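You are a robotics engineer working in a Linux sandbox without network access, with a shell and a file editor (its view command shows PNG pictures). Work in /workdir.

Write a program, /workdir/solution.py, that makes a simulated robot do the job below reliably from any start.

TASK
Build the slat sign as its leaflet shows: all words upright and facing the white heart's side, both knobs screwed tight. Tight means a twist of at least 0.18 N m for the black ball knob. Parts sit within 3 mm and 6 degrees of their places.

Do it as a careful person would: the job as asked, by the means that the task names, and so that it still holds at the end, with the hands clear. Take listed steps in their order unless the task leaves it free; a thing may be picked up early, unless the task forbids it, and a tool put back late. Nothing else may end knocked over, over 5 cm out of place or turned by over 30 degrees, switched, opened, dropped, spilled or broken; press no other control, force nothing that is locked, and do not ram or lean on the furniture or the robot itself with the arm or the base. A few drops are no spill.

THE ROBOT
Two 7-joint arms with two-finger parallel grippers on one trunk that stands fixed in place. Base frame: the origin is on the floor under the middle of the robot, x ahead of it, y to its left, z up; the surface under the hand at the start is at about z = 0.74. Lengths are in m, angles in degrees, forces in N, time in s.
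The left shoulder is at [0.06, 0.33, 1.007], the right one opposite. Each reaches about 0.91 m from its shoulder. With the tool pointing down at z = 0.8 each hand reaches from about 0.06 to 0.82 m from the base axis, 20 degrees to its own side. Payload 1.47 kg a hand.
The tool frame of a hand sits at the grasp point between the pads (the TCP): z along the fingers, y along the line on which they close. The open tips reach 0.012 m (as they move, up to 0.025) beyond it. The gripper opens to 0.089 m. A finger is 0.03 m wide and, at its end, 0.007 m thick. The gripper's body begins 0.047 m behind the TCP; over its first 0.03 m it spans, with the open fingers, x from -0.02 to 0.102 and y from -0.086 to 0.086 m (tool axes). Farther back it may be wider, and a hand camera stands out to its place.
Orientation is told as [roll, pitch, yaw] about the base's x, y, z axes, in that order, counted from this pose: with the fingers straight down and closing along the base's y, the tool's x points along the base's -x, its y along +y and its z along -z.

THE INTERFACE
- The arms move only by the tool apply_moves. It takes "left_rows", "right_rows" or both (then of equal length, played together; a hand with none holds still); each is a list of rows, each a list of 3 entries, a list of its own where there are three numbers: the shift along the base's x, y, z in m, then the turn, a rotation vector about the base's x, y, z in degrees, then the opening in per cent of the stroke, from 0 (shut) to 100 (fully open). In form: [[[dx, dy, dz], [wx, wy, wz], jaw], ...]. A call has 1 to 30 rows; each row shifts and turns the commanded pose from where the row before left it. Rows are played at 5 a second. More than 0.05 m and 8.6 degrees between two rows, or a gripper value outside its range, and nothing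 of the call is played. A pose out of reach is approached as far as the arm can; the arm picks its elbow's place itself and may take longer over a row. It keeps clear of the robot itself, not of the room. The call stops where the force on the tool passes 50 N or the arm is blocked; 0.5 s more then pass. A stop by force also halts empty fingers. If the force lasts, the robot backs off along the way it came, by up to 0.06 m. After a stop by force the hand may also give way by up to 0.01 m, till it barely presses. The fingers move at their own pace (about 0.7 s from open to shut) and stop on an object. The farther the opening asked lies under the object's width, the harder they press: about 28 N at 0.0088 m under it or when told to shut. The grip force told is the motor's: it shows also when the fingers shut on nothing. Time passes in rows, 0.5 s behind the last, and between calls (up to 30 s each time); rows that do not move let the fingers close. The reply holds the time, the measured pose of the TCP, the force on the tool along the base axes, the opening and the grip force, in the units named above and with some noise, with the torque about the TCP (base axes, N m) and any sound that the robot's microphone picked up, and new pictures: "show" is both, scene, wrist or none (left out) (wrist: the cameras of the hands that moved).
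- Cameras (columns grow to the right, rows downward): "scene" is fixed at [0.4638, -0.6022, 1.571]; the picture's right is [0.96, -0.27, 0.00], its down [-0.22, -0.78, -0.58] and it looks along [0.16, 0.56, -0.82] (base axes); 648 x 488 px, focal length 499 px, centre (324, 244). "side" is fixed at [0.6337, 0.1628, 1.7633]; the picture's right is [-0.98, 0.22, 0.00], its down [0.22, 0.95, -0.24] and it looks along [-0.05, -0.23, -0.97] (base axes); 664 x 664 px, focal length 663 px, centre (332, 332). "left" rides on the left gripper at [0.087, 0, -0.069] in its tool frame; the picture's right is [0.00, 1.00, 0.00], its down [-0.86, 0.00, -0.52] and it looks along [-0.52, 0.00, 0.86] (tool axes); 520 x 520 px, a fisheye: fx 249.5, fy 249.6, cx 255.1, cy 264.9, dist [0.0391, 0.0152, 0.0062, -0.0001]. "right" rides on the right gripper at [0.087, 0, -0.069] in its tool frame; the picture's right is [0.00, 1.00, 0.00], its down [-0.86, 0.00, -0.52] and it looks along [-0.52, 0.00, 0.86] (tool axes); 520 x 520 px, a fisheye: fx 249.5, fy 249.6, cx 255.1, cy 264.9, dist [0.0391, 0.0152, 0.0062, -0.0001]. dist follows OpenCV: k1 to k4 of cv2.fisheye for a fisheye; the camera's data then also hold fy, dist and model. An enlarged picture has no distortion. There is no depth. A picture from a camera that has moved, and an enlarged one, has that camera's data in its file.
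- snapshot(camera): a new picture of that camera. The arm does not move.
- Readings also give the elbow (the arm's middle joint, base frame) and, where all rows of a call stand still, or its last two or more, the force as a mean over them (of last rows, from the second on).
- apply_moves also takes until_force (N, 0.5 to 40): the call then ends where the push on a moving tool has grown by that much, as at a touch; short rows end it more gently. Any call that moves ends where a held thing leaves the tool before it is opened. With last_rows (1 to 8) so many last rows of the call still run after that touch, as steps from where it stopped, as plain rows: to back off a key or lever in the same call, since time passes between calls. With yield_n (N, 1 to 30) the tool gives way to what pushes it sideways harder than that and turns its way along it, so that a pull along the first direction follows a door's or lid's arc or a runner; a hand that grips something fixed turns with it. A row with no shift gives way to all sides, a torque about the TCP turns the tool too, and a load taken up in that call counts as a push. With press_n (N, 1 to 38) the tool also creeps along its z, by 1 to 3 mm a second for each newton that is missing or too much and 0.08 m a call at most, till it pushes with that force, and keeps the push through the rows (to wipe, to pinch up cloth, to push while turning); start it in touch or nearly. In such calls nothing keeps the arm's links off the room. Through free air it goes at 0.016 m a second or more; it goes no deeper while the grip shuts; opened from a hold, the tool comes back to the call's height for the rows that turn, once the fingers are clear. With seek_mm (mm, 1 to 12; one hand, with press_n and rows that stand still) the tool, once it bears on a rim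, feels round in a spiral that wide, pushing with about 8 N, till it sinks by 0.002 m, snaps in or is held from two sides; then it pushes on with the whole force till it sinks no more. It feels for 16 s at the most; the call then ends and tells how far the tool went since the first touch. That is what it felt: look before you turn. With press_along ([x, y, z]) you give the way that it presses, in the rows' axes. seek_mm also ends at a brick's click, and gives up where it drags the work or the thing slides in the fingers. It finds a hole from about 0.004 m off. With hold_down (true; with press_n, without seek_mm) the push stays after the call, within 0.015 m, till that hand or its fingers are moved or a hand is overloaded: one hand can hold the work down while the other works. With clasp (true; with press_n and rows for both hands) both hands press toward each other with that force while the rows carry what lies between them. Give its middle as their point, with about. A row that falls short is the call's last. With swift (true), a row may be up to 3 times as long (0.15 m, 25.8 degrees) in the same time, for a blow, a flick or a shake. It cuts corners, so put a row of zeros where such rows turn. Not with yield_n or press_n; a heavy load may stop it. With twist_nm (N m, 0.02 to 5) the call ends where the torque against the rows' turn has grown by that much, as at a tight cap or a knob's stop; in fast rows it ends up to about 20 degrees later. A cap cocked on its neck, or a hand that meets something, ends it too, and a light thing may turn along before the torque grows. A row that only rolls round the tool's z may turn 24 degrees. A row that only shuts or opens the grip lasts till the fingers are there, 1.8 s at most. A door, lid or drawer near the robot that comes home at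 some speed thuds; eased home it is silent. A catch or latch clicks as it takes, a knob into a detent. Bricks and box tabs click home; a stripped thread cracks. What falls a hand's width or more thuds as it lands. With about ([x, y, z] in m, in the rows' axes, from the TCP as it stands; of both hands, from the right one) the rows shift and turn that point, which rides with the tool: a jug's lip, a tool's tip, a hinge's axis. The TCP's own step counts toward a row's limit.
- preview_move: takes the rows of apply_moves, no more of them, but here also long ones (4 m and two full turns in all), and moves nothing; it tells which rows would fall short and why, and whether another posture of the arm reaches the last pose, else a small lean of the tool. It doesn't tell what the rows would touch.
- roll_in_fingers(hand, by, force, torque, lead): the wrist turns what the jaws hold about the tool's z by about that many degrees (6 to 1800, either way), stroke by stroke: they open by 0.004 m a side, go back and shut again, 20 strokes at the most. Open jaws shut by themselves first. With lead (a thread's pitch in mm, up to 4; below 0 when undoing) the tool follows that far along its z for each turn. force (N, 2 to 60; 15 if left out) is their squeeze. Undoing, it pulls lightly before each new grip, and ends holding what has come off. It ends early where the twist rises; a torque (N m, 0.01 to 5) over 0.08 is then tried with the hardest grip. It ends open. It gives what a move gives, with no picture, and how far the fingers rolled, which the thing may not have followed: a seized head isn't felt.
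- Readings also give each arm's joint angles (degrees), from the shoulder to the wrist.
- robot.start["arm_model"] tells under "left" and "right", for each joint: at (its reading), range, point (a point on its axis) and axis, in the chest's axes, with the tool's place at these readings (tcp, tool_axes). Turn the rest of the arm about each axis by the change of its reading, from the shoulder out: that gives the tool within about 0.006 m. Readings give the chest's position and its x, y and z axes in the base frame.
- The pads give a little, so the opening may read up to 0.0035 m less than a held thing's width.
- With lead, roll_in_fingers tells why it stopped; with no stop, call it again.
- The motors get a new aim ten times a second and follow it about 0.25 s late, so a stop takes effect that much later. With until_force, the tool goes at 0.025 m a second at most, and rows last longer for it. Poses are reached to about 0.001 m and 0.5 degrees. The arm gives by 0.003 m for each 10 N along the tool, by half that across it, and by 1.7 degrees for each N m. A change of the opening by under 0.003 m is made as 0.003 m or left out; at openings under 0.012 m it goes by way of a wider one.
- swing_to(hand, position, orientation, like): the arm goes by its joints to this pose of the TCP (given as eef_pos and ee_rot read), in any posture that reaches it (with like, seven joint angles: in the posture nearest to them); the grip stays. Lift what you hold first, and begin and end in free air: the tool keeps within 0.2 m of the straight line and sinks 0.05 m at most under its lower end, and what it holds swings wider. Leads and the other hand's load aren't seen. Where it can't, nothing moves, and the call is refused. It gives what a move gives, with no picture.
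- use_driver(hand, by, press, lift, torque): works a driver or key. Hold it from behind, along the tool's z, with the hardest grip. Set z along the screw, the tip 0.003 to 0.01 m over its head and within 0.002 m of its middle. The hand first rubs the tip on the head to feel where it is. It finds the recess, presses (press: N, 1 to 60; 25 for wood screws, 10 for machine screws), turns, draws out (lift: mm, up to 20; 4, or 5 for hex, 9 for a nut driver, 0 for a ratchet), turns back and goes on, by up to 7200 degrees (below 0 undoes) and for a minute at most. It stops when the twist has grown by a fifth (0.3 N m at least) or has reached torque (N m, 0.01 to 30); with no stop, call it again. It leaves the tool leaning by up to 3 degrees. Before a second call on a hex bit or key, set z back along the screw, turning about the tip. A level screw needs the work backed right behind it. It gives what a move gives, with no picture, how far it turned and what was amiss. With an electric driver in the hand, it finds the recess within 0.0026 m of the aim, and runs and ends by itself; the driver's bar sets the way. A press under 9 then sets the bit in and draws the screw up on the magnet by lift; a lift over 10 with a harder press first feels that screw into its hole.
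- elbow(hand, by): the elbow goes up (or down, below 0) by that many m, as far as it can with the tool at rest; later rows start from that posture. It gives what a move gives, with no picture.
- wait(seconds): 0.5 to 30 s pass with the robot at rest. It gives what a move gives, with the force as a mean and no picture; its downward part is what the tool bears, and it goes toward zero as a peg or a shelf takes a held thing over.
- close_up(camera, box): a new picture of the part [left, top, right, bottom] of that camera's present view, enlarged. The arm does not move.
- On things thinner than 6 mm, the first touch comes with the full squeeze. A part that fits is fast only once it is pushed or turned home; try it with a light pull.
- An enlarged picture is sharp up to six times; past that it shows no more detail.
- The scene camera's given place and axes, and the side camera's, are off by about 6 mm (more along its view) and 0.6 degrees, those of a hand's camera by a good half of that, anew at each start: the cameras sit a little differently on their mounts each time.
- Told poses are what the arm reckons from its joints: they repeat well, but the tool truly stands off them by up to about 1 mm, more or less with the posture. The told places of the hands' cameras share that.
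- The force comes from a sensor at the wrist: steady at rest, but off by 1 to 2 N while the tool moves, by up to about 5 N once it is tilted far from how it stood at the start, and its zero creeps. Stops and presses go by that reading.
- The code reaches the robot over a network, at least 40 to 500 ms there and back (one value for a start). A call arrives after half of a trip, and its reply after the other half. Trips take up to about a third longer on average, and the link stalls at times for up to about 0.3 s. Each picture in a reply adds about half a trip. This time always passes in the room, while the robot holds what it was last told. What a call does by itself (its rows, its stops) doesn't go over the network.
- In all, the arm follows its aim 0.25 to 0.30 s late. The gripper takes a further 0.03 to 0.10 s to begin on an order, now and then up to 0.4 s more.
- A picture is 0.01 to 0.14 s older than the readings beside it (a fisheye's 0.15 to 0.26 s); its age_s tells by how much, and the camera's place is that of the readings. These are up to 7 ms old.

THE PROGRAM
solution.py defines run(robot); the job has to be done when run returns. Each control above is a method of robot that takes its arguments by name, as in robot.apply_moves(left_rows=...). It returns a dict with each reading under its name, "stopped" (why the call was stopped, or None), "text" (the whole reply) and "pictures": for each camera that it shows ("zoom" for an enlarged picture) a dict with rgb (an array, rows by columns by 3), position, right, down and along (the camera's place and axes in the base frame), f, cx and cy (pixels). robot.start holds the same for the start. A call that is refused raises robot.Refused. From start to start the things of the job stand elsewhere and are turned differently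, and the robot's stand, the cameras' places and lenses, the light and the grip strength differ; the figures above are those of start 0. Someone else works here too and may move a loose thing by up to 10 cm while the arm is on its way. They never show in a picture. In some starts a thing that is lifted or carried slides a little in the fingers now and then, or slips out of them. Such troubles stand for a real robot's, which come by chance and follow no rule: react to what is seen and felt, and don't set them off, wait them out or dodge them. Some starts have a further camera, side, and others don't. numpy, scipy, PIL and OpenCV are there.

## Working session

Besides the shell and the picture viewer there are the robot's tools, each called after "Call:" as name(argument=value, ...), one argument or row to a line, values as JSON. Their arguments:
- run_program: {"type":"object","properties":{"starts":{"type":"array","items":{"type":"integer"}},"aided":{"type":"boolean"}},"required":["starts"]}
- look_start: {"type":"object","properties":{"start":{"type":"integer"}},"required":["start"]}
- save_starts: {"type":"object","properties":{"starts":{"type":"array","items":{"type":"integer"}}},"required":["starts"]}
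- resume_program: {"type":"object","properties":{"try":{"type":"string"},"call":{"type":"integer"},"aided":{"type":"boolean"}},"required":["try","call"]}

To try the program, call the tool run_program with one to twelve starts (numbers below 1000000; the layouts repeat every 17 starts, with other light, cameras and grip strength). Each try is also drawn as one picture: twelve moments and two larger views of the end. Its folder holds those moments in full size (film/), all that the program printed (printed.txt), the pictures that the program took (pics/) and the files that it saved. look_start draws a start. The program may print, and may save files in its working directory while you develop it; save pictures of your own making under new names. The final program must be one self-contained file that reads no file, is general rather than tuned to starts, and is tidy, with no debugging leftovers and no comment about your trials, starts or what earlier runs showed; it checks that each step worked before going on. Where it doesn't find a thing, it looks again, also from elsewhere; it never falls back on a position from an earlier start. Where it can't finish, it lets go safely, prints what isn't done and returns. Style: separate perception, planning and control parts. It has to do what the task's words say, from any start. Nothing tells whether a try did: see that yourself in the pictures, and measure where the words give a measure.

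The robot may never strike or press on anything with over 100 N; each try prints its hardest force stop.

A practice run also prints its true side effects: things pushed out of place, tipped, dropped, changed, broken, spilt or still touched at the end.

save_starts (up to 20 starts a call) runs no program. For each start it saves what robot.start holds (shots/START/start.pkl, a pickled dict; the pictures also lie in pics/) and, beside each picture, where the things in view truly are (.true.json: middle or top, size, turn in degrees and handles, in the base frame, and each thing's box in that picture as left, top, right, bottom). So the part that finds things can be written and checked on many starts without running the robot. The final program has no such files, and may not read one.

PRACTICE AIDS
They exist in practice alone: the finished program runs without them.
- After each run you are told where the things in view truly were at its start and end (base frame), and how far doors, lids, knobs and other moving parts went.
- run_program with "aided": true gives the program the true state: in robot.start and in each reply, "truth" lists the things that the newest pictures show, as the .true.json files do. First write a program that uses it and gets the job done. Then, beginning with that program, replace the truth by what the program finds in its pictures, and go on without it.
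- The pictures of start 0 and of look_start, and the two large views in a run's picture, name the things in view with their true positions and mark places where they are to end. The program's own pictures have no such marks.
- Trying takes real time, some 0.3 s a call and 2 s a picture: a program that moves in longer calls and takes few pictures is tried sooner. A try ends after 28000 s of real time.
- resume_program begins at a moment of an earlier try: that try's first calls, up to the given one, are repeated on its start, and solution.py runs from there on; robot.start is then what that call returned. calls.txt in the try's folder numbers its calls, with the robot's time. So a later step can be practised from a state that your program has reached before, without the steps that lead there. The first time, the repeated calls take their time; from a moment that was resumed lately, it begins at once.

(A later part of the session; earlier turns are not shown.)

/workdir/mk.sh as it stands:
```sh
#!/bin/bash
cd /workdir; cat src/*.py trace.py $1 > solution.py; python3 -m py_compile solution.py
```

Call:
run_program(
  starts=[0,9,12,17],
  aided=true,
)

```text
start 0: the program ran to its end; ended at 556 s after 255 calls; force stops 0; side effects: none; picture: runs/009_start0/film.png
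truly, at the start (base frame, m): sign foot middle [0.592, -0.068, 0.771], turned 116.0 degrees; grooved post middle [0.632, -0.393, 0.826], turned 75.0 degrees; grooved post middle [0.637, -0.231, 0.826], turned 180.0 degrees; brown slat middle [0.491, 0.257, 0.765], turned 85.0 degrees; green slat middle [0.575, 0.178, 0.765], turned -89.0 degrees; white slat middle [0.405, 0.007, 0.765], turned -144.0 degrees; black slat middle [0.647, 0.179, 0.765], turned 76.0 degrees; top rail middle [0.39, -0.259, 0.756], turned -87.0 degrees; black ball knob middle [0.457, -0.268, 0.764], turned -111.0 degrees; black ball knob middle [0.525, -0.341, 0.764], turned -110.0 degrees; blue project board middle [0.503, -0.068, 0.749], turned -89.0 degrees
truly, at the end (base frame, m): sign foot middle [0.593, -0.067, 0.771], turned 115.0 degrees; grooved post middle [0.635, -0.154, 0.849], turned 116.0 degrees; grooved post middle [0.555, 0.018, 0.849], turned -65.0 degrees; brown slat middle [0.593, -0.067, 0.787], turned 116.0 degrees; green slat middle [0.594, -0.067, 0.819], turned 115.0 degrees; white slat middle [0.595, -0.068, 0.851], turned 115.0 degrees; black slat middle [0.596, -0.068, 0.883], turned 115.0 degrees; top rail middle [0.622, -0.051, 0.904], turned -47.0 degrees; black ball knob middle [0.654, -0.193, 0.763], turned -13.0 degrees; black ball knob middle [0.558, 0.017, 0.93], turned 137.0 degrees; blue project board middle [0.503, -0.068, 0.749], turned -89.0 degrees; slat sign leaflet middle [0.836, -0.124, 0.873], turned -76.0 degrees

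start 9: the program ran to its end; ended at 768 s after 262 calls; force stops 0; side effects: none; picture: runs/009_start9/film.png
truly, at the start (base frame, m): sign foot middle [0.544, 0.001, 0.771], turned 108.0 degrees; grooved post middle [0.624, -0.286, 0.826], turned -141.0 degrees; grooved post middle [0.564, -0.348, 0.826], turned 13.0 degrees; brown slat middle [0.424, 0.228, 0.765], turned -89.0 degrees; green slat middle [0.556, 0.327, 0.765], turned 119.0 degrees; white slat middle [0.341, 0.267, 0.765], turned -46.0 degrees; black slat middle [0.329, 0.084, 0.765], turned -42.0 degrees; top rail middle [0.359, -0.208, 0.756], turned -87.0 degrees; black ball knob middle [0.562, -0.274, 0.764], turned 28.0 degrees; black ball knob middle [0.579, -0.188, 0.764], turned -70.0 degrees; blue project board middle [0.472, -0.017, 0.749], turned -89.0 degrees; slat sign leaflet middle [0.798, 0.052, 0.873], turned -96.0 degrees
truly, at the end (base frame, m): sign foot middle [0.544, 0.002, 0.771], turned 107.0 degrees; grooved post middle [0.571, -0.089, 0.848], turned 104.0 degrees; grooved post middle [0.517, 0.092, 0.848], turned -76.0 degrees; brown slat middle [0.544, 0.002, 0.787], turned 107.0 degrees; green slat middle [0.544, 0.001, 0.819], turned 107.0 degrees; white slat middle [0.344, 0.274, 0.76], turned -30.0 degrees; black slat middle [0.544, 0.001, 0.851], turned 107.0 degrees; top rail middle [0.543, 0.001, 0.907], turned -73.0 degrees; black ball knob middle [0.571, -0.089, 0.929], turned -8.0 degrees; black ball knob middle [0.517, 0.092, 0.929], turned 77.0 degrees; blue project board middle [0.472, -0.017, 0.749], turned -89.0 degrees; slat sign leaflet middle [0.798, 0.052, 0.873], turned -96.0 degrees; tea towel middle [0.608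, 0.543, 0.757], its own corners [[0.734, 0.545, 0.742], [0.638, 0.553, 0.741], [0.485, 0.475, 0.741], [0.557, 0.585, 0.755]], 19% lying open

start 12: the program ran to its end; ended at 695 s after 257 calls; force stops 0; side effects: none; picture: runs/009_start12/film.png
truly, at the start (base frame, m): sign foot middle [0.42, 0.034, 0.771], turned -3.0 degrees; grooved post middle [0.537, -0.329, 0.826], turned -157.0 degrees; grooved post middle [0.531, -0.232, 0.826], turned -99.0 degrees; brown slat middle [0.348, 0.183, 0.765], turned 94.0 degrees; green slat middle [0.48, 0.14, 0.765], turned 165.0 degrees; white slat middle [0.397, 0.278, 0.765], turned 92.0 degrees; black slat middle [0.549, 0.277, 0.765], turned -107.0 degrees; top rail middle [0.288, -0.178, 0.756], turned -90.0 degrees; black ball knob middle [0.372, -0.275, 0.764], turned -156.0 degrees; black ball knob middle [0.551, -0.164, 0.764], turned 159.0 degrees; blue project board middle [0.41, 0.008, 0.749], turned -92.0 degrees; slat sign leaflet middle [0.731, 0.115, 0.873], turned -83.0 degrees
truly, at the end (base frame, m): sign foot middle [0.44, 0.087, 0.771], turned -39.0 degrees; grooved post middle [0.367, 0.147, 0.848], turned -42.0 degrees; grooved post middle [0.513, 0.027, 0.848], turned 138.0 degrees; brown slat middle [0.44, 0.087, 0.787], turned -39.0 degrees; green slat middle [0.44, 0.087, 0.819], turned -39.0 degrees; white slat middle [0.44, 0.087, 0.851], turned -39.0 degrees; black slat middle [0.44, 0.087, 0.883], turned -39.0 degrees; top rail middle [0.441, 0.088, 0.907], turned 141.0 degrees; black ball knob middle [0.367, 0.147, 0.929], turned -151.0 degrees; black ball knob middle [0.513, 0.027, 0.929], turned 130.0 degrees; blue project board middle [0.41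, 0.008, 0.749], turned -92.0 degrees; slat sign leaflet middle [0.731, 0.115, 0.873], turned -83.0 degrees; tea towel middle [0.558, 0.593, 0.757], its own corners [[0.684, 0.595, 0.742], [0.588, 0.603, 0.741], [0.435, 0.525, 0.741], [0.507, 0.635, 0.755]], 19% lying open

start 17: the program ran to its end; ended at 687 s after 259 calls; force stops 0; side effects: none; picture: runs/009_start17/film.png
truly, at the start (base frame, m): sign foot middle [0.592, -0.068, 0.771], turned 116.0 degrees; grooved post middle [0.632, -0.393, 0.826], turned 75.0 degrees; grooved post middle [0.637, -0.231, 0.826], turned 180.0 degrees; brown slat middle [0.491, 0.257, 0.765], turned 85.0 degrees; green slat middle [0.575, 0.178, 0.765], turned -89.0 degrees; white slat middle [0.405, 0.007, 0.765], turned -144.0 degrees; black slat middle [0.647, 0.179, 0.765], turned 76.0 degrees; top rail middle [0.39, -0.259, 0.756], turned -87.0 degrees; black ball knob middle [0.457, -0.268, 0.764], turned -111.0 degrees; black ball knob middle [0.525, -0.341, 0.764], turned -110.0 degrees; slat sign leaflet middle [0.836, -0.124, 0.873], turned -76.0 degrees; blue project board middle [0.503, -0.068, 0.749], turned -89.0 degrees
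truly, at the end (base frame, m): sign foot middle [0.592, -0.068, 0.771], turned 115.0 degrees; grooved post middle [0.633, -0.153, 0.848], turned 113.0 degrees; grooved post middle [0.551, 0.018, 0.848], turned -67.0 degrees; brown slat middle [0.592, -0.068, 0.787], turned 116.0 degrees; green slat middle [0.592, -0.068, 0.819], turned 116.0 degrees; white slat middle [0.592, -0.068, 0.851], turned 116.0 degrees; black slat middle [0.592, -0.068, 0.883], turned 116.0 degrees; top rail middle [0.592, -0.069, 0.907], turned -64.0 degrees; black ball knob middle [0.633, -0.153, 0.929], turned -82.0 degrees; black ball knob middle [0.551, 0.018, 0.929], turned -89.0 degrees; blue project board middle [0.503, -0.068, 0.749], turned -89.0 degrees; slat sign leaflet middle [0.836, -0.124, 0.873], turned -76.0 degrees
```

```bash
cd /workdir; cat runs/009_start17/printed.txt | tail -5; grep -n "==" runs/009_start17/out.txt; sed -n '21,95p' runs/009_start17/out.txt | cut -c1-330
```

```text
24:== post
56:== post
89:== slat brown
119:== slat green
148:== slat white
177:== slat black
206:== rail
233:== knob
263:== knob
[ 3.6  0.5  2.6  3.2  0.8 -0.4 -0.  -0.6  1.   0.6  2.3 -4.3] 1368 6304 0.45
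left fingers at [ 0.6  0.4 -1. ]
right fingers at [ 0.7  0.2 -0.6]
== post
   #37 t50 swing l  [ 300.3  500.4 1080.2] [-0.1, 0.0, 179.9] F[0.2, -0.1, 0.3] M[0.0, 0.04, 0.01] w88.7/0  
   #38 t53 swing r  [ 631.6 -393.  1079.8] [0.1, 0.1, -104.8] F[-0.1, -0.2, -0.2] M[0.02, -0.02, 0.02] w88.7/0  
   #39 t55 apply r  [ 631.1 -392.8  930.3] [0.1, 0.1, -105.3] F[0.49, 0.0, -0.03] M[-0.04, 0.05, 0.01] w49.9/0  right joints allow a turn about the tool's z of: [290.0, -100.0]
hover [-0.8 -1.1 -1. ][0.  0.  0.6] 0.967032967032967
   #41 t58 apply r {'until_force': 8} [ 632.7 -393.6  869.9] [0.0, 0.1, -104.3] F[0.2, 0.2, 0.2] M[-0.04, 0.04, 0.02] w49.9/0  right joints allow a turn about the tool's z of: [290.0, -100.0]
   #42 t60 apply r  [ 632.6 -393.6  869.7] [0.1, 0.1, -104.3] F[0.32, 0.17, 0.19] M[-0.05, 0.03, 0.02] w26.1/28  right joints allow a turn about the tool's z of: [290.0, -100.0]
   #43 t63 apply r  [ 632.2 -393.3 1078.9] [0.0, 0.1, -104.3] F[0.1, 0.2, 0.1] M[-0.04, 0.01, 0.01] w26.1/28  right joints allow a turn about the tool's z of: [270.0, -100.0]
   #44 t64 swing r  [ 633.  -151.4 1079.2] [-0.2, 0.0, -64.1] F[0.2, -0.2, -0.6] M[0.04, 0.04, 0.01] w26.1/28  
   #45 t66 apply r  [ 633.1 -153.2  927.6] [-0.2, 0.0, -64.2] F[0.4, 0.23, -0.28] M[0.0, 0.07, 0.01] w26.1/28  right joints allow a turn about the tool's z of: [290.0, -80.0]
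inhand change [ 0.  -0.4 -0.1][-0.  -0.2 -0.7] 0.85 held [ -0.3   0.  122.1] [ 0.85 -0.08]
foot [ 0.1 -0.4  0.3][ 0.   0.  -0.2] 0.67
   #48 t69 apply r  [ 632.9 -153.3  918.4] [0.4, -0.1, -63.3] F[-0.03, -0.1, 0.16] M[0.01, 0.03, 0.02] w26.1/28  right joints allow a turn about the tool's z of: [300.0, -80.0]
   err [-0.5 -0.2  0.4][-0.3  0.  -0. ]
   #49 t72 apply r {'until_force': 5} [ 633.4 -152.8  891.7] [0.1, -0.1, -63.3] F[0.2, -0.5, 1.4] M[0.01, 0.12, 0.03] w26.1/28  right joints allow a turn about the tool's z of: [300.0, -80.0]
depth left [ 0.6 -0.  -1.1]
   #50 t75 apply r {'press_n': 12} [ 633.8 -152.8  891.4] [0.1, -0.1, -63.4] F[-2.47, -1.94, 10.48] M[-0.04, 0.36, 0.0] w26.1/28  right joints allow a turn about the tool's z of: [300.0, -100.0]
depth left [ 1.  -0.  -1.4]
   #51 t78 apply r {'press_n': 25} [ 634.6 -152.5  888.4] [0.3, -0.2, -63.4] F[-6.3, -3.15, 21.87] M[-0.12, 0.49, -0.01] w26.1/28  right joints allow a turn about the tool's z of: [300.0, -100.0]
depth left [ 1.8  0.3 -4.4]
   #52 t79 apply r  [ 634.6 -152.5  888.4] [0.4, -0.2, -63.4] F[-6.28, -3.29, 22.99] M[-0.1, 0.45, -0.01] w26.1/28  right joints allow a turn about the tool's z of: [300.0, -100.0]
inhand change [0.7 1.2 3.5][ 0.7 -0.2  0. ] 0.94 held [  0.4  -1.2 118.6] [ 0.83 -0.73]
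   #54 t81 apply r  [ 634.5 -152.6  888.3] [0.5, -0.2, -63.4] F[-4.53, -2.12, 18.65] M[-0.09, 0.46, -0.01] w26.1/28  right joints allow a turn about the tool's z of: [300.0, -100.0]
inhand change [-0.1 -0.   0.1][-0.  0. -0.] 0.95 held [  0.3  -1.1 118.5] [ 0.85 -0.7 ]
TRUTH [('sign foot', [0.592, -0.068, 0.771], 116.0, 0), ('grooved post', [0.634, -0.153, 0.848], 117.0, 0)]
   #56 t83 apply r {'until_force': 8} [ 635.1 -152.4  884.2] [0.4, -0.2, -63.4] F[-7.2, -3.1, 23.2] M[-0.14, 0.55, 0.0] w26.1/28  right joints allow a turn about the tool's z of: [300.0, -100.0]
   #57 t84 apply r  [ 635.6 -152.6  883.9] [0.2, -0.2, -63.3] F[0.28, -0.28, 0.53] M[0.01, 0.09, 0.01] w50.5/0  right joints allow a turn about the tool's z of: [300.0, -100.0]
   #58 t86 apply r  [ 632.7 -153.1  946.7] [0.2, -0.2, -63.4] F[0.11, -0.2, 0.49] M[0.01, 0.04, 0.01] w50.5/0  right joints allow a turn about the tool's z of: [290.0, -80.0]
foot [ 0.2 -1.  -0.3][0.  0.  0.3] 0.95
post 0 [-95.5   0.1  21. ] top [-95.2   0.1 151. ] 0.5 0.95
TRUTH [('sign foot', [0.592, -0.067, 0.771], 116.0, 0), ('grooved post', [0.634, -0.153, 0.848], 117.0, 0)]
   #61 t88 apply r  [ 633.3 -153.7 1049.7] [0.0, -0.2, -63.4] F[-0.1, 0.2, -0.3] M[-0.03, -0.02, 0.01] w49.9/0  right joints allow a turn about the tool's z of: [290.0, -80.0]
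== post
   #62 t90 swing r  [ 636.7 -231.  1079.7] [0.0, 0.0, 0.2] F[-0.3, -0.1, 0.0] M[0.0, -0.04, 0.01] w50.5/0  
   #63 t92 apply r  [ 636.  -230.9  930.7] [0.0, 0.1, 0.1] F[0.46, 0.03, 0.09] M[0.01, 0.03, 0.01] w50.5/0  right joints allow a turn about the tool's z of: [350.0, -30.0]
hover [-1.5  0.3 -0.2][ 0.   0.  -0.2] 0.9230769230769231
   #65 t96 apply r {'until_force': 8} [ 637.4 -231.3  870.7] [0.0, 0.1, 0.1] F[0.6, 0.0, 0.6] M[0.0, 0.09, 0.02] w50.5/0  right joints allow a turn about the tool's z of: [360.0, -40.0]
   #66 t97 apply r  [ 637.3 -231.3  870.7] [0.0, 0.1, -0.4] F[0.54, -0.11, 0.63] M[0.02, 0.06, 0.02] w26.1/28  right joints allow a turn about the tool's z of: [360.0, -40.0]
   #67 t100 apply r  [ 638.1 -231.1 1078. ] [0.0, 0.3, -0.4] F[0.5, -0.3, -0.4] M[0.03, 0.07, 0.01] w26.1/28  right joints allow a turn about the tool's z of: [350.0, -20.0]
   #68 t106 swing r  [ 550.8   18.4 1079.7] [0.2, -0.1, 116.2] F[0.0, -0.3, -0.4] M[0.05, 0.0, 0.01] w26.1/28  
   #69 t108 apply r  [550.6  18.8 927.8] [0.2, -0.1, 116.3] F[0.51, -0.07, -0.54] M[0.0, 0.06, 0.01] w26.1/28  right joints allow a turn about the tool's z of: [80.0, -300.0]
inhand change [-0.4  0.  -0.9][0.  0.  0.3] 0.94 held [ -1.3   0.3 123. ] [-0.53 -0.04]
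foot [0.2 0.2 0. ][ 0.  0. -0.] 0.88
post 0 [-95.5  -0.1  21.7] top [-95.    0.  151.7] 0.7 0.91
   #73 t110 apply r  [551.   17.6 920. ] [0.1, -0.1, 115.8] F[0.39, -0.1, -0.19] M[0.0, 0.05, 0.01] w26.1/28  right joints allow a turn about the tool's z of: [80.0, -300.0]
   err [-0.2  0.5 -0.3][-0.  -0.3 -0.3]
   #74 t114 apply r {'until_force': 5} [551.5  17.8 892.7] [0.1, -0.1, 115.8] F[-0.3, -0.2, 1.8] M[-0.06, 0.06, 0.01] w26.1/28  right joints allow a turn about the tool's z of: [80.0, -300.0]
depth left [-0.   0.2 -1. ]
   #75 t116 apply r {'press_n': 12} [551.9  18.3 892.6] [0.0, 0.0, 115.8] F[-2.35, -1.47, 10.51] M[-0.21, 0.27, 0.01] w26.1/28  right joints allow a turn about the tool's z of: [80.0, -300.0]
depth left [ 0.4  0.7 -1.1]
   #76 t119 apply r {'press_n': 25} [552.8  19.3 889.2] [-0.1, 0.1, 115.4] F[-5.85, -3.9, 22.05] M[-0.32, 0.49, 0.04] w26.1/28  right joints allow a turn about the tool's z of: [80.0, -300.0]
depth left [ 1.3  1.7 -4.5]
   #77 t120 apply r  [552.9  19.4 889. ] [-0.2, 0.0, 115.4] F[-5.88, -3.87, 23.39] M[-0.32, 0.51, 0.03] w26.1/28  right joints allow a turn about the tool's z of: [80.0, -300.0]
inhand change [-0.4 -1.3  1.8][-0.7  0.7 -0.1] 0.84 held [ -1.6   1.7 121.2] [-0.49  0.7 ]
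   #79 t122 apply r  [552.7  19.2 889. ] [-0.3, 0.0, 115.4] F[-3.69, -2.22, 17.94] M[-0.2, 0.35, 0.02] w26.1/28  right joints allow a turn about the tool's z of: [80.0, -300.0]
inhand change [0.8 0.5 1.8][ 0.2 -0.9 -0.6] 0.91 held [ -0.8   1.2 119.5] [0.1  0.52]
TRUTH [('sign foot', [0.593, -0.067, 0.771], 116.0, 0), ('grooved post', [0.634, -0.152, 0.848], 116.0, 0), ('grooved post', [0.552, 0.019, 0.848], -65.0, 0)]
   #81 t124 apply r {'until_force': 8} [552.2  18.7 885.3] [0.0, 0.0, 115.3] F[0.0, 0.0, 0.5] M[0.0, 0.0, 0.02] w26.1/28 STOP stopped in row 4 (right hand): the force on the tool changed by as much as was asked; the commanded pose now lies on the row's line, as far along as the tool got right joints allow a turn about the tool's
   #82 t125 apply r  [551.9  17.7 886.4] [0.0, 0.0, 115.3] F[0.14, -0.03, 0.62] M[0.01, 0.03, 0.01] w49.9/0  right joints allow a turn about the tool's z of: [80.0, -300.0]
   #83 t128 apply r  [550.9  16.7 967.2] [0.0, 0.0, 115.3] F[0.65, 0.08, 0.53] M[-0.05, 0.15, 0.01] w49.9/0  right joints allow a turn about the tool's z of: [80.0, -290.0]
foot [-0.  -0.3  0.3][ 0.   0.  -0.1] 0.96
post 0 [-95.1  -0.1  21.9] top [-95.4   0.1 151.9] 0.5 0.94
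post 1 [95.1 -0.1 20.8] top [ 94.7   0.1 150.8] 179.5 0.97
TRUTH [('sign foot', [0.593, -0.067, 0.771], 116.0, 0), ('grooved post', [0.634, -0.152, 0.848], 116.0, 0), ('grooved post', [0.551, 0.018, 0.848], -65.0, 0)]
   #87 t130 apply r  [ 550.1   15.5 1050. ] [0.1, 0.0, 115.3] F[0.5, -0.2, -0.4] M[0.03, 0.08, 0.02] w49.9/0  right joints allow a turn about the tool's z of: [80.0, -290.0]
== slat brown
   #88 t133 swing r  [ 299.4 -499.8 1080. ] [-0.1, 0.3, 179.9] F[0.6, 0.3, 0.7] M[-0.05, 0.11, 0.01] w49.9/0  
   #89 t135 swing l  [ 492.5  266.9 1020.1] [0.1, -0.3, 84.8] F[0.0, 0.0, 0.4] M[0.01, -0.02, 0.0] w88.7/0  
   #90 t138 apply l  [492.6 267.5 851.2] [-0.1, 0.0, 84.9] F[0.28, -0.1, -0.08] M[0.0, 0.04, 0.01] w29.6/0  left joints allow a turn about the tool's z of: [90.0, -260.0]
hover [ 0.4  1.1 -0.8][0.  0.  0.5] 0.9473684210526315
   #92 t141 apply l {'until_force': 8} [491.2 267.3 791. ] [0.0, 0.0, 85.4] F[0.1, 0.3, 0.4] M[-0.04, 0.02, 0.01] w29.6/0  left joints allow a turn about the tool's z of: [90.0, -300.0]
   #93 t142 apply l  [491.5 267.2 791.1] [0.0, 0.0, 85.4] F[-0.01, 0.05, 0.58] M[-0.02, 0.0, 0.01] w8.7/28  left joints allow a turn about the tool's z of: [90.0, -300.0]
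```

View /workdir/runs/009_start17/film.png

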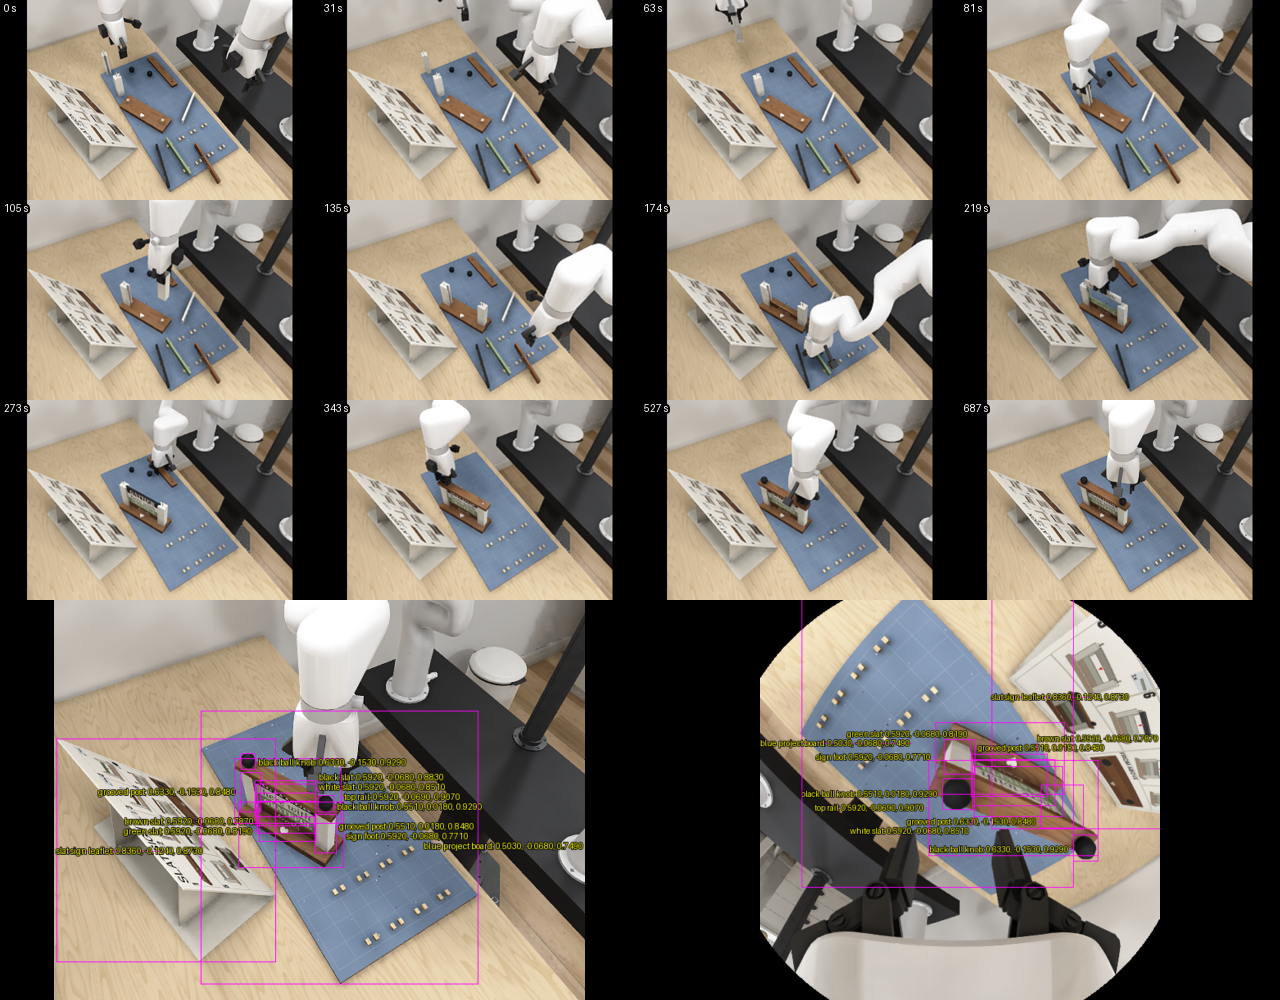

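```bash
cd /workdir
f(){ sed -E 's/(left|right) joints allow a turn[^]]*\]//g; s/the force on the tool changed by as much as was asked; the commanded pose now lies on the row.s line, as far along as the tool got/TOUCH/; s/grooved //g; s/black ball //g'; }; sed -n '96,118p;218,300p' runs/009_start17/out.txt | f | sed -E 's/^TRUTH.*\(.top rail/TRUTH (rail/' | cut -c1-420
```

```text
   #94 t145 apply l  [ 490.5  267.  1019.9] [0.0, 0.0, 85.4] F[0.2, -0.2, -0.6] M[0.03, 0.03, 0.0] w8.7/28  
   #95 t147 swing l  [ 588.8  -58.3 1019.8] [-0.1, -0.2, 115.9] F[0.0, -0.2, -0.3] M[0.04, 0.01, 0.0] w8.7/28  
inhand change [-0.1  0.4  0.5][-0.2  0.3  0. ] 0.86 held [10.   0.6 26.2] [0.11 0.27]
foot [ 0.4  1.4 -0.7][ 0.   0.  -0.1] 0.94
post 0 [-94.8  -0.5  20.8] top [-95.   -0.2 150.8] 0.7 0.95
post 1 [95.7  0.3 20.9] top [ 94.4  -0.  150.9] 179.5 0.89
   #101 t151 apply l  [588.6 -57.6 955. ] [0.5, -0.3, 115.8] F[0.18, -0.36, -0.33] M[0.02, 0.05, 0.0] w8.7/27  
inhand change [-0.1 -0.1 -1.1][-0.  -0.8  0.1] 0.89 held [10.   0.5 27.3] [0.26 0.31]
foot [-0.1 -0.2 -0.4][0. 0. 0.] 0.95
post 0 [-94.8  -0.3  21.1] top [-95.   -0.2 151.1] 0.5 0.96
post 1 [95.8  0.1 21.2] top [ 94.8   0.1 151.2] 179.6 0.8
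   #106 t154 apply l  [588.3 -57.4 945.9] [0.2, 0.2, 115.8] F[0.1, -0.07, 0.17] M[0.03, 0.02, 0.01] w8.7/28  
   err [-0.3  0.  -0.1][ 0.1 -0.2 -0.1]
   #107 t157 apply l {'until_force': 3} [588.8 -57.9 934.8] [0.2, 0.1, 115.8] F[0.0, -0.2, 0.1] M[0.04, 0.0, 0.01] w8.7/28  
entered [-0.2 -0.3 -8. ][-0.1 -0.3  0.1]
   #108 t160 apply l {'until_force': 6} [588.7 -57.9 867.3] [0.2, 0.2, 115.8] F[-0.1, -0.3, -0.2] M[0.04, -0.02, 0.01] w8.7/28  
down [ -0.2  -0.2 -75.5][-0.1 -0.2  0.1]
   #109 t162 apply l  [588.6 -57.9 867.4] [0.2, 0.2, 115.8] F[-0.12, -0.58, 0.26] M[0.1, -0.03, 0.01] w24.9/0  
   #110 t164 apply l  [588.8 -57.2 999.7] [0.2, 0.2, 115.8] F[-0.06, -0.08, 0.23] M[0.05, 0.03, 0.01] w24.9/0  
foot [0.1 0.2 0.3][0. 0. 0.] 0.96
post 0 [-95.   -0.3  20.9] top [-95.1  -0.2 150.9] 0.4 0.97
post 1 [94.8 -0.1 22.4] top [ 93.8  -0.  152.4] 179.6 0.88
TRUTH [('sign foot', [0.593, -0.067, 0.771], 116.0, 0), ('post', [0.634, -0.152, 0.848], 116.0, 0), ('post', [0.551, 0.018, 0.848], -65.0, 0), ('brown slat', [0.593, -0.068, 0.787], 116.0, 0)]
post 1 [95.3 -0.3 21.4] top [ 95.2  -0.1 151.4] -179.2 0.0
   #202 t284 apply r  [592.3 -68.6 959.8] [-0.4, 0.1, -64.3] F[0.8, 0.2, 0.1] M[-0.04, 0.11, 0.02] w33.9/28  
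   #203 t286 apply r  [592.4 -68.3 953.4] [-0.4, 0.1, -64.3] F[0.16, 0.4, -0.37] M[-0.09, 0.02, 0.02] w33.9/28  
   err [-0.1  0.5 -0.4][-0.1 -0.1  0.2]
   #205 t288 apply r {'until_force': 3} [591.9 -67.9 950.9] [-0.6, 0.1, -64.3] F[0.3, 0.8, 0.9] M[-0.18, -0.03, 0.04] w33.9/28 STOP stopped in row 5 (right hand): TOUCH  stopped in row 5 (right hand): the force on the tool changed by as much as was asked; the commanded pose now lies on the row's line, as far along as the tool got
entered [-0.4  0.1  0.7][-0.  -0.1 -0.1]
   #206 t293 apply r {'press_n': 5, 'seek_mm': 3} [592.4 -68.1 926.1] [-0.3, 3.7, -64.3] F[0.46, 0.47, 2.38] M[-0.02, 0.09, 0.05] w33.9/28 STOP stopped in row 5 (right hand): it sank and bears again, or is held from two sides; the commanded pose is now the measured one  the right tool went since the first touch: [0.0002, -0.0004, -0.0242] stopped in row 5 (right hand): it sank and bears again, or is held from two sid
sought [ -1.3   0.6 -24. ][ 0.3  3.5 -0.1]
inhand change [ 1.   0.2 -2.5][-0.7 -0.8  0.2] 0.73 held [-0.7  0.7 22.2] [0.34 0.12]
   #209 t295 apply r {'until_force': 8} [593.4 -67.6 925.7] [-0.3, 3.8, -64.3] F[-0.6, -0.1, 5.9] M[-0.13, 0.19, 0.05] w33.9/28  
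down [ -0.4   1.9 -26.9][-0.4  2.8  0.1]
   #210 t297 apply r  [593.2 -67.7 925.7] [-0.4, 3.7, -64.3] F[0.48, 0.44, 0.28] M[-0.1, 0.08, 0.03] w55.1/0  
   #211 t299 apply r  [ 593.   -68.3 1016.1] [-0.4, 3.7, -64.3] F[0.43, -0.14, 0.7] M[0.01, 0.03, 0.03] w55.1/0  
foot [-0.7 -1.6  1.2][0. 0. 0.] 0.93
TRUTH (rail', [0.592, -0.067, 0.907], -64.0, 0)]
== knob
   #213 t303 swing r  [ 456.5 -267.9 1020. ] [-0.1, 0.1, 159.1] F[0.7, 0.6, 0.6] M[-0.11, 0.11, 0.02] w55.1/0  
   #214 t305 apply r  [ 456.  -267.5  836.8] [0.0, 0.1, 159.2] F[0.7, 0.35, 0.23] M[-0.07, 0.06, 0.03] w45.2/0  
   #216 t309 apply r {'until_force': 8} [ 456.3 -267.6  775.9] [0.0, 0.1, 159.2] F[0.7, 0.2, 0.7] M[-0.04, 0.1, 0.02] w45.2/0  
   #217 t310 apply r  [ 456.2 -267.6  776. ] [0.0, 0.1, 159.2] F[0.71, 0.15, 0.63] M[-0.06, 0.1, 0.02] w28.1/28  
   #218 t313 apply r  [ 456.2 -268.  1019.6] [0.0, 0.1, 159.2] F[0.5, 0.4, 0.5] M[-0.07, 0.06, 0.02] w28.1/28  
   #219 t315 swing r  [ 634.7 -152.2 1019.2] [0.2, -0.1, -154.1] F[0.5, -0.1, 0.1] M[-0.01, 0.06, 0.03] w28.1/28  
   #220 t318 apply r  [ 634.7 -152.   983. ] [0.2, -0.1, -154.1] F[0.59, -0.01, 0.43] M[-0.04, 0.01, 0.03] w28.1/27  
rail [ 0.2 -1.1 -1. ][0. 0. 0.] 0.9662921348314607
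   #223 t321 apply r  [ 633.3 -153.2  954. ] [0.2, -0.1, -154.1] F[0.48, 0.41, 0.4] M[-0.07, 0.06, 0.03] w28.1/28  
   err [-0.1 -0.   0.6][-0.2 -0.2  0.3]
   #224 t324 apply r {'until_force': 3} [ 633.7 -153.1  946.9] [0.2, -0.1, -154.1] F[0.6, 0.1, 1.0] M[-0.03, 0.07, 0.03] w28.1/28 STOP stopped in row 11 (right hand): TOUCH  stopped in row 11 (right hand): the force on the tool changed by as much as was asked; the commanded pose now lies on the row's line, as far along as the tool got
entered [ 0.3  0.1 -4.7]
TRUTH (rail', [0.592, -0.067, 0.907], -64.0, 0), ('knob', [0.635, -0.153, 0.935], -65.0, 0)]
   #226 t343 roll_ r {'by': 360, 'lead': 1.0, 'torque': 0.25, 'force': 20} [ 634.7 -152.6  946.4] [-0.1, -0.4, 26.2] F[0.4, 0.14, 0.26] M[-0.02, 0.05, 0.02] w41.5/0  fingers rolled: 360.0 strokes: 3
rolled [ 1.1  0.7 -5.5] ['stopped', 'text', 'time', 'chest position', 'chest axes', 'fingers rolled', 'strokes', 'truth', 'pictures']
TRUTH (rail', [0.592, -0.067, 0.907], -64.0, 0), ('knob', [0.634, -0.153, 0.934], -64.0, 0)]
   #228 t403 roll_ r {'by': 1080, 'lead': 1.0, 'torque': 0.25, 'force': 20} [ 633.7 -152.   944.2] [-0.8, -0.1, 26.2] F[0.51, -0.09, 0.56] M[0.02, 0.09, 0.02] w41.5/0  fingers rolled: 900.0 strokes: 6
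rolled [ 0.2  1.2 -7.6] ['stopped', 'text', 'time', 'chest position', 'chest axes', 'fingers rolled', 'strokes', 'truth', 'pictures']
TRUTH (rail', [0.593, -0.068, 0.907], -64.0, 0), ('knob', [0.634, -0.153, 0.931], 117.0, 0)]
   #230 t463 roll_ r {'by': 1080, 'lead': 1.0, 'torque': 0.25, 'force': 20} [ 633.3 -151.3  942.3] [0.0, 0.3, 36.3] F[0.76, -0.41, 0.22] M[-0.03, 0.1, 0.02] w41.5/0  fingers rolled: 890.0 strokes: 6
rolled [-0.2  1.8 -9.4] ['stopped', 'text', 'time', 'chest position', 'chest axes', 'fingers rolled', 'strokes', 'truth', 'pictures']
TRUTH (rail', [0.592, -0.068, 0.907], -64.0, 0), ('knob', [0.633, -0.153, 0.929], -49.0, 0)]
   #232 t486 roll_ r {'by': 1080, 'lead': 1.0, 'torque': 0.25, 'force': 20} [ 632.4 -152.8  943.3] [0.0, 0.2, -127.5] F[0.57, -0.04, 0.47] M[-0.03, 0.06, 0.03] w41.5/0 STOP the twist at the wrist rose to the torque asked for fingers rolled: 37.0 strokes: 2 stopped: the twist at the wrist rose to the torque asked for
rolled [-1.1  0.3 -8.6] ['stopped', 'text', 'time', 'chest position', 'chest axes', 'fingers rolled', 'strokes', 'truth', 'pictures']
TRUTH (rail', [0.592, -0.068, 0.907], -65.0, 0), ('knob', [0.632, -0.153, 0.929], -82.0, 0)]
   #234 t487 apply r  [ 632.4 -152.8  943.3] [0.0, 0.2, -127.5] F[0.48, 0.04, 0.44] M[0.0, 0.06, 0.03] w49.6/0  
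   #235 t489 apply r  [ 632.1 -152.9 1019.6] [0.0, 0.2, -127.5] F[0.31, 0.01, 0.62] M[-0.03, 0.08, 0.03] w49.6/0  
foot [ 1.4  1.5 -1. ][ 0.   0.  -0.6] 0.76
TRUTH (rail', [0.592, -0.068, 0.907], -65.0, 0), ('knob', [0.632, -0.153, 0.929], -82.0, 0)]
== knob
   #237 t491 swing r  [ 524.9 -340.9 1019.7] [0.0, 0.1, 160.0] F[0.8, 0.1, 0.0] M[-0.05, 0.11, 0.02] w49.6/0  
   #238 t494 apply r  [ 524.5 -339.9  836.8] [0.0, 0.1, 160.0] F[0.81, 0.16, 0.39] M[-0.08, 0.07, 0.03] w44.7/0  
   #240 t497 apply r {'until_force': 8} [ 524.5 -340.7  776.5] [0.0, 0.0, 160.0] F[0.6, 0.1, 0.7] M[-0.04, 0.08, 0.02] w44.7/0  
   #241 t498 apply r  [ 524.5 -340.8  776.7] [0.0, 0.0, 160.0] F[0.6, 0.15, 0.54] M[-0.06, 0.09, 0.03] w28.1/28  
   #242 t501 apply r  [ 524.  -340.6 1019.7] [0.0, 0.0, 160.0] F[0.7, 0.2, 0.3] M[-0.06, 0.09, 0.01] w28.1/28  
   #243 t502 swing r  [ 550.2   20.7 1018.7] [0.0, -0.1, -154.7] F[0.7, 0.0, 0.5] M[-0.05, 0.09, 0.03] w28.1/28  
   #244 t504 apply r  [550.8  19.  982.6] [0.0, 0.0, -154.7] F[0.76, 0.38, 0.04] M[-0.1, 0.1, 0.02] w28.1/28  
rail [ 1.6 -0.6 -0.9][0.  0.  0.2] 0.9325842696629213
   #247 t507 apply r  [550.5  18.5 954.4] [0.0, 0.0, -154.7] F[0.59, 0.62, 0.44] M[-0.14, 0.08, 0.03] w28.1/27  
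   err [ 0.1 -0.8 -0. ][0.  0.  0.3]
   #248 t510 apply r {'until_force': 3} [550.5  18.7 947.2] [0.0, 0.0, -154.7] F[0.5, 0.2, 1.0] M[-0.08, 0.06, 0.02] w28.1/28 STOP stopped in row 11 (right hand): TOUCH  stopped in row 11 (right hand): the force on the tool changed by as much as was asked; the commanded pose now lies on the row's line, as far along as the tool got
entered [-0.2  1.  -4.2]
   #249 t528 apply r {'press_n': 5, 'seek_mm': 2} [549.1  17.4 947. ] [-0.2, 0.6, -154.8] F[0.43, 0.18, 5.3] M[0.04, 0.03, 0.03] w28.1/28   the right tool went since the first touch: [-0.0012, -0.0011, -0.0002]
sought [-1.6 -0.3 -4.4]
TRUTH (rail', [0.591, -0.068, 0.907], -64.0, 0), ('knob', [0.632, -0.153, 0.929], -82.0, 0), ('knob', [0.55, 0.018, 0.935], -65.0, 1)]
   #251 t555 roll_ r {'by': 360, 'lead': 1.0, 'torque': 0.25, 'force': 20} [549.6  17.9 945.8] [0.1, -0.5, -153.9] F[0.76, 0.06, 0.62] M[-0.03, 0.1, 0.03] w41.5/0  fingers rolled: 360.0 strokes: 4
rolled [-0.7  0.2 -5.5] ['stopped', 'text', 'time', 'chest position', 'chest axes', 'fingers rolled', 'strokes', 'truth', 'pictures']
TRUTH (rail', [0.591, -0.068, 0.907], -64.0, 0), ('knob', [0.632, -0.153, 0.929], -82.0, 0), ('knob', [0.55, 0.018, 0.934], -64.0, 0)]
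   #253 t618 roll_ r {'by': 1080, 'lead': 1.0, 'torque': 0.25, 'force': 20} [550.6  18.  943.1] [0.9, 0.0, 55.5] F[0.63, 0.08, 0.85] M[-0.08, 0.1, 0.03] w41.5/0  fingers rolled: 1050.0 strokes: 7
rolled [ 0.2  0.3 -8.2] ['stopped', 'text', 'time', 'chest position', 'chest axes', 'fingers rolled', 'strokes', 'truth', 'pictures']
TRUTH (rail', [0.591, -0.069, 0.907], -64.0, 0), ('knob', [0.632, -0.153, 0.929], -82.0, 0), ('knob', [0.55, 0.018, 0.931], -33.0, 0)]
   #255 t684 roll_ r {'by': 1080, 'lead': 1.0, 'torque': 0.25, 'force': 20} [551.1  17.1 941.3] [-0.8, -0.1, -130.3] F[0.7, -0.12, 0.75] M[-0.01, 0.11, 0.03] w41.5/0 STOP the twist at the wrist rose to the torque asked for fingers rolled: 772.0 strokes: 7 stopped: the twist at the wrist rose to the torque asked for
rolled [ 0.7 -0.3 -9.7] ['stopped', 'text', 'time', 'chest position', 'chest axes', 'fingers rolled', 'strokes', 'truth', 'pictures']
TRUTH (rail', [0.592, -0.069, 0.907], -64.0, 0), ('knob', [0.633, -0.153, 0.929], -82.0, 0), ('knob', [0.551, 0.018, 0.929], -89.0, 0)]
   #257 t685 apply r  [551.1  17.1 941.3] [-0.8, -0.1, -130.3] F[0.76, -0.21, 0.74] M[0.0, 0.09, 0.03] w49.6/0  
   #258 t687 apply r  [ 550.8   16.8 1019.5] [-0.8, -0.1, -130.3] F[0.13, 0.09, 0.77] M[-0.09, 0.04, 0.02] w49.6/0  
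foot [-1.4  0.1  0.4][0.  0.  0.1] 0.89
TRUTH (rail', [0.592, -0.069, 0.907], -64.0, 0), ('knob', [0.633, -0.153, 0.929], -82.0, 0), ('knob', [0.551, 0.018, 0.929], -89.0, 0)]
```

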